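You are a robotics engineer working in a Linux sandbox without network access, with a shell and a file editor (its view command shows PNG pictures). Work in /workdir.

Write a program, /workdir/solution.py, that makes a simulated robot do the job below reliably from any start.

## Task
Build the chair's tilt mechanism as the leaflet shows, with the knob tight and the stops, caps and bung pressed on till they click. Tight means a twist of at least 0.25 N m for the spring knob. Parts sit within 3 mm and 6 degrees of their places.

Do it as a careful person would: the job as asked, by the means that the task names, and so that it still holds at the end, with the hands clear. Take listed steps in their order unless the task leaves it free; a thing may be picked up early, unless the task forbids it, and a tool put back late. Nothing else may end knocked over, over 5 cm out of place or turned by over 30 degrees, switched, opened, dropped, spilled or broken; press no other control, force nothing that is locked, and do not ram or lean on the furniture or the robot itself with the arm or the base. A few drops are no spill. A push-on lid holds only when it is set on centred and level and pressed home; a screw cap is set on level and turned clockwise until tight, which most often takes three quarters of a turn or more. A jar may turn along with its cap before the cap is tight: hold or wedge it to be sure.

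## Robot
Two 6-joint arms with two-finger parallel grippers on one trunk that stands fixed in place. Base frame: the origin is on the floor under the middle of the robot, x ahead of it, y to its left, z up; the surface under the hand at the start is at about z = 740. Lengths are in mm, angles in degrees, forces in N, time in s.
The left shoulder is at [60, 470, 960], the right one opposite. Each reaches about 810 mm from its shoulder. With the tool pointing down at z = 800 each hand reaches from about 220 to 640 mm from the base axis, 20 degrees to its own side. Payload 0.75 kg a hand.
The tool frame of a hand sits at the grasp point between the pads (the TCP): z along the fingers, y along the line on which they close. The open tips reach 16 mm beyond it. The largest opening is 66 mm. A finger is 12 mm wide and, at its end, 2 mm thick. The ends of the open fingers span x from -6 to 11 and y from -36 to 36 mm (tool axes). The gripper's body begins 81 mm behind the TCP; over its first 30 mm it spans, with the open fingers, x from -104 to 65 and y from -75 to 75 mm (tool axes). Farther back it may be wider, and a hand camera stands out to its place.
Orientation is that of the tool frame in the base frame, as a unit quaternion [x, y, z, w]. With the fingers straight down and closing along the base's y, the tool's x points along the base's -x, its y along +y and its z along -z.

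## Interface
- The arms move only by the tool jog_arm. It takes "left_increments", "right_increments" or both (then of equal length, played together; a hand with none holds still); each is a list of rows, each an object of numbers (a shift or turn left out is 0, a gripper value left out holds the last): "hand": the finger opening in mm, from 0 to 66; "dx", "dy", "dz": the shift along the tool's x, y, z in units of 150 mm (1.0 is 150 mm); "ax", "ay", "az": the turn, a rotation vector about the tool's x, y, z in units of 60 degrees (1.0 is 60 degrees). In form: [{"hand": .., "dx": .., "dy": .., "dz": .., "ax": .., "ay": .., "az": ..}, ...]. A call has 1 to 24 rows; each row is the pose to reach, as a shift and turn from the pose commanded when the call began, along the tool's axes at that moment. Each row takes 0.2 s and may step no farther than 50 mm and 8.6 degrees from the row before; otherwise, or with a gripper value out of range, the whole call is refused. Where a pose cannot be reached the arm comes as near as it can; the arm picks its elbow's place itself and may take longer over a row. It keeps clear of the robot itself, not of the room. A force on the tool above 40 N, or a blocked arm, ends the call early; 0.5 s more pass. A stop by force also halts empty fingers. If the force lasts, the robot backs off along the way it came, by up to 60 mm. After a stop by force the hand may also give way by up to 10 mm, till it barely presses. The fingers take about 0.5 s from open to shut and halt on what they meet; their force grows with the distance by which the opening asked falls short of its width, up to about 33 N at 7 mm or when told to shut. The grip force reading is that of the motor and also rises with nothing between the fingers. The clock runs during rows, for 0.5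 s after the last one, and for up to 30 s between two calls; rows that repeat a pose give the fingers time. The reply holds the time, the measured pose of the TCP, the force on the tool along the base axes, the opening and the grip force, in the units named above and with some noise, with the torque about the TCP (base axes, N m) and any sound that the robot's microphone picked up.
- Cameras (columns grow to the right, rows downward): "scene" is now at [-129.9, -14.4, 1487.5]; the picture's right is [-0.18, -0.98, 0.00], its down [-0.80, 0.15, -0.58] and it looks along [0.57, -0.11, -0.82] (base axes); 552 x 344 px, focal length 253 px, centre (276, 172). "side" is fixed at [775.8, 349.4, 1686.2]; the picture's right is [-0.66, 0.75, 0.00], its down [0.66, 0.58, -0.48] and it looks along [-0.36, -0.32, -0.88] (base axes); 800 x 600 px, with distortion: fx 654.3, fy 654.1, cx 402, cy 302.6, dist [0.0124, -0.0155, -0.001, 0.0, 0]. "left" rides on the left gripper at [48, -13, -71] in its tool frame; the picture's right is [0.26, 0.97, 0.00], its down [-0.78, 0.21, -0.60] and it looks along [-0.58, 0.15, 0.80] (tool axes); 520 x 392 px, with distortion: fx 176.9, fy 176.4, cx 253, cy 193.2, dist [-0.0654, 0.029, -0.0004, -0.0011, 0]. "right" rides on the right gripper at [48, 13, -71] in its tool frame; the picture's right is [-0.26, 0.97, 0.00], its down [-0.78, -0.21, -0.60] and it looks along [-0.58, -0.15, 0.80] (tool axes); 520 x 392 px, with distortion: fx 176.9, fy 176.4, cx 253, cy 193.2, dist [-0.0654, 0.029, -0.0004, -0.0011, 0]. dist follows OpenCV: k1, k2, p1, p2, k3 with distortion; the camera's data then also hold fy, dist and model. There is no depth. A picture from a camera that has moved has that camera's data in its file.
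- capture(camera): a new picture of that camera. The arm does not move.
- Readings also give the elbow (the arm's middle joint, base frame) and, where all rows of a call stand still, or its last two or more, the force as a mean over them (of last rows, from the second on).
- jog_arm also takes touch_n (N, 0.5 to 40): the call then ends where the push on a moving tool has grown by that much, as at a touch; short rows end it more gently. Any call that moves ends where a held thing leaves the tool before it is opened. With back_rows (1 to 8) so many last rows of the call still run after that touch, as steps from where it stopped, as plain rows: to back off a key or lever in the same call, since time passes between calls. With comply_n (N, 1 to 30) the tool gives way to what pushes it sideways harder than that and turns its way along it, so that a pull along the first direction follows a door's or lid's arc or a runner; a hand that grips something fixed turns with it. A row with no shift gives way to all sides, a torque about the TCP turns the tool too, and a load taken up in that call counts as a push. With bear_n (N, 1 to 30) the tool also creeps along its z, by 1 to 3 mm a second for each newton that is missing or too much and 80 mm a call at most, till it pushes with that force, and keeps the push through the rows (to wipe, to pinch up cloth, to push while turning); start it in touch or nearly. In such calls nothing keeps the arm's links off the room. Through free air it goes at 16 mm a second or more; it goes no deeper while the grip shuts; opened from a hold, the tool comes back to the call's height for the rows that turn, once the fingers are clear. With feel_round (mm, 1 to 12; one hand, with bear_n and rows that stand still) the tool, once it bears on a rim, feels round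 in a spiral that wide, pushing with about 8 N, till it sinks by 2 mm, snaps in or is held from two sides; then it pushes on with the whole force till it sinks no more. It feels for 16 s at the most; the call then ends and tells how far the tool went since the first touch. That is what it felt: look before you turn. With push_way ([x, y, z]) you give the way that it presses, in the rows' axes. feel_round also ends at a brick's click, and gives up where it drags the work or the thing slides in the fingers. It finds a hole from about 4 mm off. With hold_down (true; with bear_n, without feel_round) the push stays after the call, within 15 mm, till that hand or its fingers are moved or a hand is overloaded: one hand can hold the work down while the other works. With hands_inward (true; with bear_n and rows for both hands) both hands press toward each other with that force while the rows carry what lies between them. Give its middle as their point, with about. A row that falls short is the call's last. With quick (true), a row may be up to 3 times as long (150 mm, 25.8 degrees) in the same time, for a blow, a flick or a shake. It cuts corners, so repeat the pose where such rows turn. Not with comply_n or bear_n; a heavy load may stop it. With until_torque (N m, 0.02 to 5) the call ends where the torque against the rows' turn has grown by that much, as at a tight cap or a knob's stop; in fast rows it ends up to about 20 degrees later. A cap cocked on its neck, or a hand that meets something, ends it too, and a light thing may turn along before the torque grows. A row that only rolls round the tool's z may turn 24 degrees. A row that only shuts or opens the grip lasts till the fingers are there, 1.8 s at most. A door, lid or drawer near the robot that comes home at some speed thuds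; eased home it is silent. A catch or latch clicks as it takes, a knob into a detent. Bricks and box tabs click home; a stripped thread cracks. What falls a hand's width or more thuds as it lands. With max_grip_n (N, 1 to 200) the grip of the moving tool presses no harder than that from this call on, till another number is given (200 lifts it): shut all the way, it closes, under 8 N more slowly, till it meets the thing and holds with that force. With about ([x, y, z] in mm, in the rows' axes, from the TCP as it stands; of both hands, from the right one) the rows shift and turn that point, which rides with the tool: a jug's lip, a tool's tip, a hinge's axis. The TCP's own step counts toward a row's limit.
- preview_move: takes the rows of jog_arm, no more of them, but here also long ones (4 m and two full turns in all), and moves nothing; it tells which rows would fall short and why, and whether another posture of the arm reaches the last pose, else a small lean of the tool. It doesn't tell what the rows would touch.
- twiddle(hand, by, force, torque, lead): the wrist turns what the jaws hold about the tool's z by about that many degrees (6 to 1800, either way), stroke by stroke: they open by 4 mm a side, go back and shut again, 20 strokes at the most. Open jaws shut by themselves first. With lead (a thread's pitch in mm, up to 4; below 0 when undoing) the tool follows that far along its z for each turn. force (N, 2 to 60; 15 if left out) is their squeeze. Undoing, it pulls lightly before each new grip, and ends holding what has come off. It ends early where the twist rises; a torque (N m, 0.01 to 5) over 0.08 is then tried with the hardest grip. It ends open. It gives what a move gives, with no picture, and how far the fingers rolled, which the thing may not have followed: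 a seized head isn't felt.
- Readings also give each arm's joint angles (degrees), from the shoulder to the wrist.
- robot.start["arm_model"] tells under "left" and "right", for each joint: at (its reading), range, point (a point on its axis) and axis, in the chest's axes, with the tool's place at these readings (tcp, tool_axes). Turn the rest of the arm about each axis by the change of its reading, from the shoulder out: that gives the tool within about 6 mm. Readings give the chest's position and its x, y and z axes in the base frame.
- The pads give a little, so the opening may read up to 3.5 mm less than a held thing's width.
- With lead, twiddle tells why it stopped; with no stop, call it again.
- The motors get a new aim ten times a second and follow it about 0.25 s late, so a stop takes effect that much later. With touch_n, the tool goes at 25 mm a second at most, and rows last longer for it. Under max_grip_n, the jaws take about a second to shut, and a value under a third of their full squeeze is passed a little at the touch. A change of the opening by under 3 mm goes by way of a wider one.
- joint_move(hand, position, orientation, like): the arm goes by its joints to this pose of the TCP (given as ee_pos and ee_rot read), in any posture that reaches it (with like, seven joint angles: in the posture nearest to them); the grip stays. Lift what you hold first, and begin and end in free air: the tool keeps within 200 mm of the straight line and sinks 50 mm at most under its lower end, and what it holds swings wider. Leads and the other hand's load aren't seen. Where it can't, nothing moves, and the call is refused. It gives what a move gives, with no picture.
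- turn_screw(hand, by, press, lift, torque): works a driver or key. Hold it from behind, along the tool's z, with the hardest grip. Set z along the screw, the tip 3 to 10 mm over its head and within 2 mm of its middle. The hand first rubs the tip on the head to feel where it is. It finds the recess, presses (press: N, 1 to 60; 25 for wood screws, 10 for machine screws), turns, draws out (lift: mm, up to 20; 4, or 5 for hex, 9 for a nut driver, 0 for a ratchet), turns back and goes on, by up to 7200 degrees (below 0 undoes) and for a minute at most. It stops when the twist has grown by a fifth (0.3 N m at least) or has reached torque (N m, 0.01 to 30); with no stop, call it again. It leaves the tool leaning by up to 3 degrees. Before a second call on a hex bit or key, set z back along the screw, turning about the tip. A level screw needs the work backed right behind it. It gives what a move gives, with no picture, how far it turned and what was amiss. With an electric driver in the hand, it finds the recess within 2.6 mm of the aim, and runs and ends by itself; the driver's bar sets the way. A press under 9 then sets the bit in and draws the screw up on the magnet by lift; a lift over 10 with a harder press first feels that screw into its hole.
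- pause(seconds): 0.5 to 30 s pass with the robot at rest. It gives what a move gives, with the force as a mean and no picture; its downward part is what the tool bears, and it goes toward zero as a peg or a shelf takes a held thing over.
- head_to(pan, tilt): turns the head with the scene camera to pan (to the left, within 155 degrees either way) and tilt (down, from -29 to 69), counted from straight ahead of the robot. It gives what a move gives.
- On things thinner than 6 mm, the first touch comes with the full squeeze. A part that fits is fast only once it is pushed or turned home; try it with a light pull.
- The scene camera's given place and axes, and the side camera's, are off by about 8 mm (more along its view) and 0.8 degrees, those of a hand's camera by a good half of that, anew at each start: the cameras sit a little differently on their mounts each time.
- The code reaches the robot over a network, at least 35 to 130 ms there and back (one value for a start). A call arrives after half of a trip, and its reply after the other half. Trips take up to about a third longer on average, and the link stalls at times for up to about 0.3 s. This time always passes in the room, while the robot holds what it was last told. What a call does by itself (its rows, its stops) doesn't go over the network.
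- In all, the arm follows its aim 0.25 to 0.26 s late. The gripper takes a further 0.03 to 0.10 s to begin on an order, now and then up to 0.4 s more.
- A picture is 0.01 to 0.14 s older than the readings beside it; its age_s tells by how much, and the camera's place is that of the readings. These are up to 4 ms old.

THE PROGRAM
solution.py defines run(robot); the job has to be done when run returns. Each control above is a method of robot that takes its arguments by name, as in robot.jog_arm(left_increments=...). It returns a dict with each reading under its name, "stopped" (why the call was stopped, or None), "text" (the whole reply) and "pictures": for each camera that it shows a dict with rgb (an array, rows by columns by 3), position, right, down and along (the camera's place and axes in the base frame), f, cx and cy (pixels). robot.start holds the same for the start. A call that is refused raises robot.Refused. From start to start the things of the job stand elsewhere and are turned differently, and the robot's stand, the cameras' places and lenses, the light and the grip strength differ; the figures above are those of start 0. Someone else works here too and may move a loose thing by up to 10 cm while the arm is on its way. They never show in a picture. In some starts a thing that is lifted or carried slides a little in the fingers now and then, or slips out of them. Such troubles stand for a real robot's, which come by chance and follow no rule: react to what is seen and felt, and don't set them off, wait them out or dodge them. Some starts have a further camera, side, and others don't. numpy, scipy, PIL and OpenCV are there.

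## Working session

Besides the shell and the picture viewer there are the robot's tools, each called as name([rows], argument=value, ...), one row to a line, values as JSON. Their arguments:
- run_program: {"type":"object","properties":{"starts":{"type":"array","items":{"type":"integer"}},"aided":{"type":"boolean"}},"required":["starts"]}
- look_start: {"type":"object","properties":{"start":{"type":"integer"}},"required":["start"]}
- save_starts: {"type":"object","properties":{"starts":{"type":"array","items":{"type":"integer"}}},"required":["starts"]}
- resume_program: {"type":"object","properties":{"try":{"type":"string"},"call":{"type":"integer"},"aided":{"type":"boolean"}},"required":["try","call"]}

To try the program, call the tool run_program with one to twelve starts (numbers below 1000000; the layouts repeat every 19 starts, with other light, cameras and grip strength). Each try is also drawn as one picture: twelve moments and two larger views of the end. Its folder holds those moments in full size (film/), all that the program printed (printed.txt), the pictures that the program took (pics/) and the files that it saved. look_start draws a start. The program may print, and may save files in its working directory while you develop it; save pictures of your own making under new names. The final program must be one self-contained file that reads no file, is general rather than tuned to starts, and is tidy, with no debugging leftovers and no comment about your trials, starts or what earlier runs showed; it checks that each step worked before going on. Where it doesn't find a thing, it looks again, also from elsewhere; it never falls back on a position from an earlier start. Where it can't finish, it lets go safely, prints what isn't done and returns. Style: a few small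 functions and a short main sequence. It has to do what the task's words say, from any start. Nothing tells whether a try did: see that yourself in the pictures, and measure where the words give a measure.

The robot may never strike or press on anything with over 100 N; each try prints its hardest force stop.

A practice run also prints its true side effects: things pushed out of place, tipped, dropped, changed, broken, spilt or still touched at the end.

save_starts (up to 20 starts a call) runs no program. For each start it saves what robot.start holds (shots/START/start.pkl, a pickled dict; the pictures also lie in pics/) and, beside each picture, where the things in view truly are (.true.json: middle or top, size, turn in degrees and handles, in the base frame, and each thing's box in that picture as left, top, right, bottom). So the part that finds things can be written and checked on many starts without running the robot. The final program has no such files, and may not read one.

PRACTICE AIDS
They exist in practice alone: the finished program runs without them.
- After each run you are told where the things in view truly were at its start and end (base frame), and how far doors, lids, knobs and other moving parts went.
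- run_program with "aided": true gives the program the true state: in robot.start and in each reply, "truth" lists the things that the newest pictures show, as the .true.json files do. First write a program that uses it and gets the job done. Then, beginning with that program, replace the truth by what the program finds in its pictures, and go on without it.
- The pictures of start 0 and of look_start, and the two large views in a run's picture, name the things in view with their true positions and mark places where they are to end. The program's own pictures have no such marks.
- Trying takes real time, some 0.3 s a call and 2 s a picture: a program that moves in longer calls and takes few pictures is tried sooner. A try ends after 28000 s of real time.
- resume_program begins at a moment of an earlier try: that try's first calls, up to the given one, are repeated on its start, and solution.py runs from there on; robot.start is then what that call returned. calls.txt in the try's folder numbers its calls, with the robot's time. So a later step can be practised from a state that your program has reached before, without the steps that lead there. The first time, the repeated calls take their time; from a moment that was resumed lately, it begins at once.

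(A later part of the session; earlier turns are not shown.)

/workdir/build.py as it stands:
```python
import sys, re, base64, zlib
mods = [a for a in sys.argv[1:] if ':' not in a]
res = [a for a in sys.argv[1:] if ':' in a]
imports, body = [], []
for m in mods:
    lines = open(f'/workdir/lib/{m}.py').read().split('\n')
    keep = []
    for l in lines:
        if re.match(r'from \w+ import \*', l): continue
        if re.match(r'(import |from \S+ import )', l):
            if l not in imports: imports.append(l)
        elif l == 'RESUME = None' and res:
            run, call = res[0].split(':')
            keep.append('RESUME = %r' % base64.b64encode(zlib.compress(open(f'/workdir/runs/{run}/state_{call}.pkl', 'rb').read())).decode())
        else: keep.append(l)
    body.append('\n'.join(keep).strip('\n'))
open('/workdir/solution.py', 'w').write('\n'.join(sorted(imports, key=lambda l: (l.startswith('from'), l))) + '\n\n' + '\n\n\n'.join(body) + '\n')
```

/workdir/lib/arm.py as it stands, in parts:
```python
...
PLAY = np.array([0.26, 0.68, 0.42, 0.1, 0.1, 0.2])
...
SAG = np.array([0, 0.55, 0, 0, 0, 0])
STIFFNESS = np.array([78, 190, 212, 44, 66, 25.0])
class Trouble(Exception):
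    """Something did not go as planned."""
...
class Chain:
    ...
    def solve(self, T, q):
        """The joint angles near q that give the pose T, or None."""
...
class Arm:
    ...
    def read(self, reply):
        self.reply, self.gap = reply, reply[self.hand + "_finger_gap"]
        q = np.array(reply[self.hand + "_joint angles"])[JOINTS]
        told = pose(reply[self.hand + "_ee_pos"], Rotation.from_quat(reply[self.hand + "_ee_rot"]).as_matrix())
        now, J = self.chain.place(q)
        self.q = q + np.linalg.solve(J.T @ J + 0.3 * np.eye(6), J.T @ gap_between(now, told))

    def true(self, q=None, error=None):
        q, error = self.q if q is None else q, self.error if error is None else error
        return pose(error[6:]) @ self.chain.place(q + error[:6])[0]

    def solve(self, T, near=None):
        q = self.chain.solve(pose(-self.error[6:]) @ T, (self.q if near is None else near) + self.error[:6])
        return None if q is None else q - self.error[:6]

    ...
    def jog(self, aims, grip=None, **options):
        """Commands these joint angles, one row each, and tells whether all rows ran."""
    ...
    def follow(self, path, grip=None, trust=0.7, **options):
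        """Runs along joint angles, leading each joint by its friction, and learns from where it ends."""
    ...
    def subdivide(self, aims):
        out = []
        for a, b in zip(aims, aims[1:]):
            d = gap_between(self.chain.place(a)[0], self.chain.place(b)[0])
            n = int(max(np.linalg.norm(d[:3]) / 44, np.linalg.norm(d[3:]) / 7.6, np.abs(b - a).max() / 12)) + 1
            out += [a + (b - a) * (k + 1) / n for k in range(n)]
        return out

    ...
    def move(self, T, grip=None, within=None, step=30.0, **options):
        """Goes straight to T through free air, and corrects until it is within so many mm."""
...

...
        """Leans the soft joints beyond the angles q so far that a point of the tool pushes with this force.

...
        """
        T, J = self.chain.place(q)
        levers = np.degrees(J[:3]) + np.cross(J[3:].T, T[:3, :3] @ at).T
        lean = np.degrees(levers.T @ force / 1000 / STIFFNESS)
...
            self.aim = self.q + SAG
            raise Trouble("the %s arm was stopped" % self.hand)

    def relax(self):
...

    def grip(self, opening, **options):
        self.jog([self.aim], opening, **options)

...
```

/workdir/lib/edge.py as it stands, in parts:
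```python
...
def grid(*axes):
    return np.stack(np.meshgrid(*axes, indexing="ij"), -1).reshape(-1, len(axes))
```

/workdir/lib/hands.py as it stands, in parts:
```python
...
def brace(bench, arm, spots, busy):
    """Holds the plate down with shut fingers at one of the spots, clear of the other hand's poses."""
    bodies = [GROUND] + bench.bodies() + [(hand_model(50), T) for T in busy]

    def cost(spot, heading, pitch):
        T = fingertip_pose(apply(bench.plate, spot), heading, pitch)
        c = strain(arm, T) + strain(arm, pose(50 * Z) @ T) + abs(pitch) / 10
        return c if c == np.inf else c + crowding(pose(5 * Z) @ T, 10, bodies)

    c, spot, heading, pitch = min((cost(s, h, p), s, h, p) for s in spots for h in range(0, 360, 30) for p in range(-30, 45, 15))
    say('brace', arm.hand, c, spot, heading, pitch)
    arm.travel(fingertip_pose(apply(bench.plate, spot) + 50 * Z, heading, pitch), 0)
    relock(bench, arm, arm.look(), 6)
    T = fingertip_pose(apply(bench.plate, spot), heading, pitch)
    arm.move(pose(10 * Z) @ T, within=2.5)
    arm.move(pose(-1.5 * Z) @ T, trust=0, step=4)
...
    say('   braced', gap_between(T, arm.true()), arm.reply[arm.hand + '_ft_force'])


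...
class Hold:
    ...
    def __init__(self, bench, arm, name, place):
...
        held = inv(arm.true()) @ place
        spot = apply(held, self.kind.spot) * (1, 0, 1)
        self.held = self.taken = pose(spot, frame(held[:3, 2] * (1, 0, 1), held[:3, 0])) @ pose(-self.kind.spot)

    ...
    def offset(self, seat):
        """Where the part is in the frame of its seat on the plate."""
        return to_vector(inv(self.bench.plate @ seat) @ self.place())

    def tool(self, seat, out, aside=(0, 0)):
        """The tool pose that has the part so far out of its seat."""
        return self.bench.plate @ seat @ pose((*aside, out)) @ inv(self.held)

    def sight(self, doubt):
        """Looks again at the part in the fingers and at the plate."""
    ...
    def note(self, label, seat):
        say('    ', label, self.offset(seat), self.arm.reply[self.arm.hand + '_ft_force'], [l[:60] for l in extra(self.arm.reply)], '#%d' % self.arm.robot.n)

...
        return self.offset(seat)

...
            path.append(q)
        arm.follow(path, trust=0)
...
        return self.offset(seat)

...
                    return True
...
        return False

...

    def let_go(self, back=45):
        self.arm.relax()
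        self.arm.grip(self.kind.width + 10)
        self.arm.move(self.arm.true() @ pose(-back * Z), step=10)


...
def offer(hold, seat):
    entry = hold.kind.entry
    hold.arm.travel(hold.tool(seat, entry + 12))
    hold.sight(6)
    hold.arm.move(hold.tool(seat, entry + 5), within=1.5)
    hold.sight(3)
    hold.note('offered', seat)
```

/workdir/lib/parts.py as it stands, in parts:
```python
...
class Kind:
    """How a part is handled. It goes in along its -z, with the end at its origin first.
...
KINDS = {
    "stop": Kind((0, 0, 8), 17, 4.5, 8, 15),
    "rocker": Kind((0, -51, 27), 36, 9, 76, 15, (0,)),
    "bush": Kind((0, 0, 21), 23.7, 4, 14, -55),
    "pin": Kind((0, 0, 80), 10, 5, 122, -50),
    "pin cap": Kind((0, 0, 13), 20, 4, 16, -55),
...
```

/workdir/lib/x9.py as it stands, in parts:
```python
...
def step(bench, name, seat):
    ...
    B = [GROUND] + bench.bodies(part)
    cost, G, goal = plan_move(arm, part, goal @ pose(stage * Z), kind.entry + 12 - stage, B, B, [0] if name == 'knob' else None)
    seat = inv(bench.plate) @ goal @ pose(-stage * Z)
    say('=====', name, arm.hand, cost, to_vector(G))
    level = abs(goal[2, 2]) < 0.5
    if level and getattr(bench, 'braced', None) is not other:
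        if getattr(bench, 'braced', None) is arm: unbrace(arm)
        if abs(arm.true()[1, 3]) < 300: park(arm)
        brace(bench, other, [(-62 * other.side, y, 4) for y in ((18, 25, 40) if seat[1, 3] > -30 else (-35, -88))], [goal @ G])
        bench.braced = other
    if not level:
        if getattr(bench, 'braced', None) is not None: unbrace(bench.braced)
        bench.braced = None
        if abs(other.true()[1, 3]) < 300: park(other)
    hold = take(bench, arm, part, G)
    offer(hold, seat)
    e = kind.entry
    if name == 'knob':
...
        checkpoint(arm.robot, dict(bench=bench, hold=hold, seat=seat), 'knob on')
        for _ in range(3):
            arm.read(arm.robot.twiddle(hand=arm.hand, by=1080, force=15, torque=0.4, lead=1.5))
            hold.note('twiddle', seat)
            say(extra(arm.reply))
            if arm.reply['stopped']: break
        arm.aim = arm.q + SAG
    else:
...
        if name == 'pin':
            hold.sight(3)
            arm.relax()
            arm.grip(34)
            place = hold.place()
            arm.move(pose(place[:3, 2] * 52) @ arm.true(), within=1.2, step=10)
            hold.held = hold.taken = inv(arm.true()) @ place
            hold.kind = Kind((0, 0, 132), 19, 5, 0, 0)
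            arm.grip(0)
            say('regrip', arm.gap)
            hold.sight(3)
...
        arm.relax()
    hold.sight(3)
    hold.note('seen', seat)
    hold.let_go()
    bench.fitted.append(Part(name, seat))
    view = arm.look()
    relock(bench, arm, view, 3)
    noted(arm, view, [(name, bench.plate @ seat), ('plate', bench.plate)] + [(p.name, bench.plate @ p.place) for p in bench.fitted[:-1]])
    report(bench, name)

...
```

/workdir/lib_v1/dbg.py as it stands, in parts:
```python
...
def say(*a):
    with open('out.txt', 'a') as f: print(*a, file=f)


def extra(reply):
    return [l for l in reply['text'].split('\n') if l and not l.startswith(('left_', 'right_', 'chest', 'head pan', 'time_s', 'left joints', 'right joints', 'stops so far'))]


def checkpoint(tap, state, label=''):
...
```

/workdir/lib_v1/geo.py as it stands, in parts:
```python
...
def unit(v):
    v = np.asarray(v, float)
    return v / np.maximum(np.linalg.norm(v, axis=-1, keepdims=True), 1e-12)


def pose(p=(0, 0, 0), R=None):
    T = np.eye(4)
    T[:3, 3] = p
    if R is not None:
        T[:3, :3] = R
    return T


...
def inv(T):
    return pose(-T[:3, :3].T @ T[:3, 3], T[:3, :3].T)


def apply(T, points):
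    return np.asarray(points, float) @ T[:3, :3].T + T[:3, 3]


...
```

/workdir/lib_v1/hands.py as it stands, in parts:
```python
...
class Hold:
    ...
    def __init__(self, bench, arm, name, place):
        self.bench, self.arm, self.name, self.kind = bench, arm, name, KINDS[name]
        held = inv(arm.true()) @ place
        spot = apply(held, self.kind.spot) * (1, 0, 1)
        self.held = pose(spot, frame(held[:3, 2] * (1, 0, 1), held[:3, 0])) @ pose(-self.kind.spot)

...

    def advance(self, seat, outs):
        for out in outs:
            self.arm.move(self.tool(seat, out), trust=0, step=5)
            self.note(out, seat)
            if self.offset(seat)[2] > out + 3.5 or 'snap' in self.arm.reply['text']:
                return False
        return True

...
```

```bash
cd /workdir; python - <<'E'
s=open('/workdir/lib/arm.py').read()
old=s[s.index("    def push(self"):s.index("    def grip(self")]
new='''    def push(self, force, q, at=(0, 0, 10), way=None, steps=3):
        """Leans the soft joints beyond the angles q so far that a point of the tool pushes with this force.

        Each joint is also led by its friction, for a move along the way.
        """
        T, J = self.chain.place(q)
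        levers = np.degrees(J[:3]) + np.cross(J[3:].T, T[:3, :3] @ at).T
        lean = np.degrees(levers.T @ force / 1000 / STIFFNESS)
        rates = np.linalg.solve(J.T @ J + 1e-3 * np.eye(6), J[:3].T @ unit(force if way is None else way))
        aim = q + SAG + lean + PLAY * np.clip(rates / 0.015, -1, 1)
        if not self.jog(self.subdivide(list(np.linspace(self.aim, aim, steps + 1))) + [aim]):
            self.aim = self.q + SAG
            raise Trouble("the %s arm was stopped" % self.hand)

    def relax(self):
        self.push(np.zeros(3), self.q, steps=2)

'''
s=s.replace(old,new)
open('/workdir/lib/arm.py','w').write(s)
s=open('/workdir/lib/hands.py').read()
old=s[s.index("    def advance(self"):s.index("    def let_go(")]
new='''    def urge(self, seat, step, force, aside=None):
        """Aims a step farther in from where the part is, and adds a push along the way in."""
        at, way = self.offset(seat), -(self.bench.plate @ seat)[:3, 2]
        q = self.arm.solve(self.tool(seat, at[2] - step, at[:2] if aside is None else aside))
        self.arm.push(force * way, q, apply(self.held, self.kind.spot), way)
        self.clicked |= "snap" in self.arm.reply["text"]
        self.note('urge %.1f %d' % (step, force), seat)
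        return self.offset(seat)

    def peck(self, seat, aside, edge):
        """Draws back from the rim at this depth, and comes up to it again at another spot."""
        arm, path, q = self.arm, [], self.arm.q
        for a, out in [(self.offset(seat)[:2], edge + 3), (aside, edge + 3)] + [(aside, edge + d) for d in (1.5, 0, -1.5)]:
            q = arm.solve(self.tool(seat, out, a), q)
            path.append(q)
        arm.follow(path, trust=0)
        self.note('peck', seat)
        return self.offset(seat)

    def enter(self, seat, edge, spread=1.0, tries=14):
        """Pecks at the likeliest spots till the part is past the rim at this depth."""
        spots = grid(*[np.arange(-5, 5.1, 0.25)] * 2)
        chance, drift = np.exp(-0.5 * ((spots / spread) ** 2).sum(1)), np.zeros(2)
        for _ in range(tries):
            goal = spots[np.argmax(cv2.GaussianBlur(chance.reshape(41, 41), (0, 0), 3))]
            landed = self.peck(seat, goal - drift, edge)[:2]
            drift += 0.5 * (landed - goal)
            for force in (2, 4):
                if self.urge(seat, 2, force)[2] < edge - 4 or self.clicked:
                    return True
            chance *= 1 - 0.8 * np.exp(-np.linalg.norm(spots - landed, axis=1) ** 4)
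        return False

    def drive(self, seat, to, limit):
        """Slides the part in to a depth, pushing harder where it sticks; tells the depth at which it ends."""
        at, force, step = self.offset(seat), 2, 4
        while at[2] > to and force <= limit and not self.clicked:
            last, at = at, self.urge(seat, min(step, max(at[2] - to, 1)), force)
            free = last[2] - at[2] > 0.5 * step + 0.5
            force, step = (max(force - 2, 2), min(2 * step, 8)) if free else (force + 2.5, 1.5)
        return at[2]

'''
s=s.replace(old,new)
s=s.replace("self.bench, self.arm, self.name, self.kind = bench, arm, name, KINDS[name]","self.bench, self.arm, self.name, self.kind, self.clicked = bench, arm, name, KINDS[name], False")
s=s.replace("arm.push(-14 * Z, arm.q, (3.3, 0, 16), steps=5)","arm.push(-16 * Z, arm.q, (3.3, 0, 16), steps=5)")
s=s.replace("""    hold.arm.move(hold.tool(seat, entry + 3), within=1.0)
""","")
open('/workdir/lib/hands.py','w').write(s)
s=open('/workdir/lib/x9.py').read()
old=s[s.index("    e = kind.entry\n"):s.index("    hold.sight(3)\n    hold.note('seen'")]
new='''    e = kind.entry
    if name == 'knob':
        hold.peck(seat, (0, 0), e)
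        hold.urge(seat, 2, 3)
        hold.urge(seat, 2, 4)
        checkpoint(arm.robot, dict(bench=bench, hold=hold, seat=seat), 'knob on')
        for _ in range(3):
            arm.read(arm.robot.twiddle(hand=arm.hand, by=1080, force=15, torque=0.4, lead=1.5))
            hold.note('twiddle', seat)
            say(extra(arm.reply))
            if arm.reply['stopped']: break
        arm.aim = arm.q + SAG
    else:
        if not hold.enter(seat, e): raise Trouble('no entry')
        hold.drive(seat, stage if stage else -2, 10 if stage or name in ('seat', 'spring', 'washer') else 16)
        if name == 'pin':
            hold.sight(3)
            arm.relax()
            arm.grip(34)
            place = hold.place()
            arm.move(pose(place[:3, 2] * 52) @ arm.true(), within=1.2, step=10)
            hold.held = hold.taken = inv(arm.true()) @ place
            hold.kind = Kind((0, 0, 132), 19, 5, 0, 0)
            arm.grip(0)
            say('regrip', arm.gap)
            hold.sight(3)
            hold.drive(seat, -2, 16)
        arm.relax()
'''
s=s.replace(old,new).replace("((25, 40) if","((18, 25, 40) if")
open('/workdir/lib/x9.py','w').write(s)
E
python build.py geo edge parts arm world plan dbg aid hands x7 x9 016_start15:233
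```

```text
(no output)
```

resume_program(try="016_start15", call=233, aided=true)

```text
start 15: the program crashed; ended at 425 s after 63 calls; force stops 0; side effects: tilt base is still touched; tilt bush0 is still touched; picture: runs/029_start15/film.png
truly, at the start (base frame, mm): cheek plate middle [410.0, -15.0, 786.0], turned -90.0 degrees; socket rocker middle [549.0, 329.0, 785.0], turned -1.0 degrees; pivot bush middle [379.0, 311.0, 776.0], turned 89.0 degrees; pivot bush middle [345.0, -263.0, 776.0], turned 90.0 degrees; pivot pin middle [270.0, -333.0, 776.0], turned -25.0 degrees; paddle lever middle [304.0, 334.0, 776.0], turned -53.0 degrees; spring seat middle [420.0, -260.0, 766.0], turned -90.0 degrees; tension spring middle [585.0, -368.0, 762.0], turned 125.0 degrees; thrust washer middle [420.0, -402.0, 764.0], turned -90.0 degrees; tilt stop middle [341.0, 334.0, 758.0], turned -4.0 degrees; tilt stop middle [429.0, 98.0, 746.0], turned 40.0 degrees; tilt stop middle [361.0, 174.0, 746.0], turned -120.0 degrees; pin cap middle [381.0, 394.0, 776.0], turned 7.0 degrees; lever cap middle [345.0, -349.0, 776.0], turned 63.0 degrees; spring knob middle [312.0, -188.0, 756.0], turned -89.0 degrees; socket bung middle [497.0, -452.0, 752.0], turned 45.0 degrees
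truly, at the end (base frame, mm): cheek plate middle [386.0, -41.0, 786.0], turned -82.0 degrees; socket rocker middle [394.0, -40.0, 781.0], turned -82.0 degrees; pivot bush middle [369.0, 11.0, 770.0], turned -58.0 degrees; pivot bush middle [345.0, -263.0, 776.0], turned 90.0 degrees; pivot pin middle [270.0, -333.0, 776.0], turned -25.0 degrees; paddle lever middle [304.0, 335.0, 776.0], turned -40.0 degrees; spring seat middle [420.0, -260.0, 766.0], turned -90.0 degrees; tension spring middle [585.0, -368.0, 762.0], turned 125.0 degrees; thrust washer middle [420.0, -402.0, 764.0], turned -90.0 degrees; tilt stop middle [477.0, -41.0, 750.0], turned 128.0 degrees; tilt stop middle [312.0, -32.0, 750.0], turned 23.0 degrees; pin cap middle [381.0, 393.0, 776.0], turned -91.0 degrees; lever cap middle [345.0, -349.0, 776.0], turned 63.0 degrees; spring knob middle [312.0, -188.0, 756.0], turned -89.0 degrees; socket bung middle [497.0, -452.0, 752.0], turned 45.0 degrees; spring board middle [390.0, -330.0, 757.0], turned -90.0 degrees
Traceback (most recent call last):
  File "solution.py", line 1260, in run
    step(bench, name, seat)
    ~~~~^^^^^^^^^^^^^^^^^^^
  File "solution.py", line 1230, in step
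    if not hold.enter(seat, e): raise Trouble('no entry')
                                ^^^^^^^^^^^^^^^^^^^^^^^^^
<run_path>.Trouble: no entry
```

```bash
cd /workdir; cut -c1-130 runs/029_start15/out.txt | grep -v 'TRUE bush \[2' | head -120
```

```text
===== bush left 5.984655823515361 [  8.74   0.    29.86 155.88   0.   -90.  ]
brace right 2.0895705768962585 (62, 40, 4) 150 0
   plate [ 0.01 -0.93  0.18  0.17 -0.2  -0.12] (82, 94) [0.34 0.28 0.76 0.38 0.3  0.18]
   braced [-0.85 -1.51  0.2  -0.52  0.44  0.08] [-2.8, -2.5, 26.4]
   refine bush [ 3.46 -0.23  0.18 -0.01  0.   -1.01] (83, 99) [0.13]
grasp bush off [ 0.6   1.09  0.7  -0.16 -0.13 -0.2 ]
   gap 22.3 22.3 []
   plate [-0.57 -0.12 -0.1   0.29  0.36  0.23] (141, 158) [0.18 0.21 0.24 0.14 0.25 0.06]
   refine bush [ 0.98  0.55 -0.54 -0.12  0.2   0.21] (49, 58) [0.24]
   plate [ 0.07  0.47 -0.19 -0.04  0.35  0.02] (122, 143) [0.18 0.38 0.3  0.24 0.29 0.08]
   refine bush [ 1.11  0.44 -0.56 -0.12  0.32  0.2 ] (53, 58) [0.28]
     offered [ 0.47 -0.85 18.16 -0.23 -0.24 -0.54] [6.2, -5.7, -5.2] [] #254
     peck [ 1.43  0.61 15.1   0.27  0.11 -0.05] [-4.6, 6.1, 1.6] [] #255
     urge 2.0 2 [ 1.99 -0.04 13.86  0.21  0.01 -0.05] [-3.7, 5.7, 2.3] [] #256
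     urge 2.0 4 [ 1.97  0.   13.79  0.24  0.23  0.12] [-3.0, 8.8, 1.8] [] #257
     peck [ 0.81 -0.07 13.34 -0.01  0.21 -0.19] [-5.1, 5.4, 1.7] [] #258
     urge 2.0 2 [ 0.59 -0.18 12.95  0.27  0.31 -0.12] [-4.3, 7.1, 0.7] [] #259
     urge 2.0 4 [ 0.49 -0.54 12.72  0.12  0.21 -0.02] [-5.9, 9.3, 0.8] [] #260
     peck [-0.27  0.98 13.79  0.16  0.18 -0.23] [-4.8, 6.3, 2.2] [] #261
     urge 2.0 2 [-0.14 -0.53 12.09  0.04  0.33 -0.11] [-4.6, 6.7, 0.0] [] #262
     urge 2.0 4 [ 0.14 -0.65 11.39  0.34  0.14  0.07] [-3.6, 7.5, 0.1] [] #263
     peck [-0.89 -0.13 15.16 -0.01  0.15 -0.27] [-4.5, 6.1, 2.6] [] #264
     urge 2.0 2 [ 0.41 -0.46 12.45 -0.02 -0.01 -0.23] [-1.3, 3.2, 1.0] [] #265
     urge 2.0 4 [ 0.27 -0.6  12.46 -0.    0.43  0.04] [-7.2, 11.7, 1.3] [] #266
     peck [-0.39 -2.   14.02 -0.07  0.07 -0.05] [-5.0, 6.4, 2.3] [] #267
     urge 2.0 2 [ 0.41 -1.22 12.87  0.2   0.01 -0.12] [-3.7, 6.0, 2.8] [] #268
     urge 2.0 4 [ 0.3  -0.9  11.94  0.57 -0.01  0.21] [-3.2, 8.2, 1.1] [] #269
     peck [-0.98 -0.26 14.99  0.03  0.08 -0.15] [-4.5, 6.0, 1.8] [] #270
     urge 2.0 2 [ 0.81 -0.98 12.65  0.02  0.2  -0.14] [-5.6, 7.4, 1.4] [] #271
     urge 2.0 4 [ 0.25 -0.58 10.68  0.09  0.07  0.02] [-5.5, 8.8, 0.4] [] #272
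     peck [ 1.33 -1.95 13.91 -0.2   0.07 -0.13] [-5.4, 5.7, 2.3] [] #273
     urge 2.0 2 [ 0.93 -0.94 13.17  0.19  0.16 -0.03] [-2.0, 5.0, 1.0] [] #274
     urge 2.0 4 [ 0.81 -0.98 12.99  0.39  0.19  0.1 ] [-4.8, 9.9, 1.1] [] #275
     peck [-1.43 -1.54 15.8  -0.01  0.36 -0.06] [-3.5, 4.0, 0.9] [] #276
     urge 2.0 2 [ 0.15 -1.62 13.03  0.14  0.11 -0.1 ] [-1.9, 4.8, 1.6] [] #277
     urge 2.0 4 [ 0.06 -0.92 12.53  0.28  0.11 -0.04] [-5.8, 10.7, 2.3] [] #278
     peck [ 1.41  0.95 13.71 -0.15  0.2  -0.29] [-6.4, 8.5, 3.3] [] #279
     urge 2.0 2 [ 0.97  1.28 13.72  0.05  0.47 -0.05] [-9.4, 12.1, 4.5] [] #280
     urge 2.0 4 [ 0.93  1.33 13.75  0.14  0.5   0.1 ] [-7.5, 12.9, 3.7] [] #281
     peck [ 0.55 -0.39 14.87  0.08 -0.14 -0.22] [-5.4, 6.3, 2.3] [] #282
     urge 2.0 2 [ 1.42 -0.43 13.56  0.3   0.03 -0.16] [-1.8, 4.5, 1.8] [] #283
     urge 2.0 4 [ 1.3  -0.48 13.59  0.46  0.36 -0.1 ] [-6.0, 10.5, 0.9] [] #284
     peck [-0.26  0.74 13.81  0.21 -0.12 -0.15] [-5.1, 5.3, 2.0] [] #285
     urge 2.0 2 [ 0.17 -0.7  11.08  0.14  0.1  -0.08] [-5.0, 6.0, 2.5] [] #286
     urge 2.0 4 [ 0.06 -0.75 10.39  0.24  0.11  0.05] [-4.4, 6.9, 0.6] [] #287
     peck [ 0.48 -0.93 14.34  0.28  0.1  -0.19] [-3.8, 5.9, 1.9] [] #288
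     urge 2.0 2 [ 1.25 -1.01 13.55  0.31  0.19 -0.13] [-5.2, 7.9, 3.1] [] #289
     urge 2.0 4 [ 1.02 -1.07 13.27  0.28  0.21 -0.04] [-5.7, 10.1, 0.2] [] #290
     peck [-2.22  1.92 13.68  0.21 -0.06 -0.08] [-5.0, 7.2, 2.3] [] #291
     urge 2.0 2 [-2.21  2.   13.59  0.33  0.13  0.02] [-5.0, 8.8, 3.9] [] #292
     urge 2.0 4 [-2.24  2.05 13.66  0.21  0.27  0.29] [-7.9, 15.0, 3.5] [] #293
     peck [-0.41  0.93 13.83  0.25  0.21 -0.06] [-4.7, 5.2, 1.0] [] #294
     urge 2.0 2 [ 0.2  -0.66 12.41 -0.04  0.18 -0.09] [-3.5, 6.7, 0.1] [] #295
     urge 2.0 4 [ 0.24 -0.68 11.24  0.09  0.27  0.12] [-3.8, 8.3, 1.3] [] #296
```

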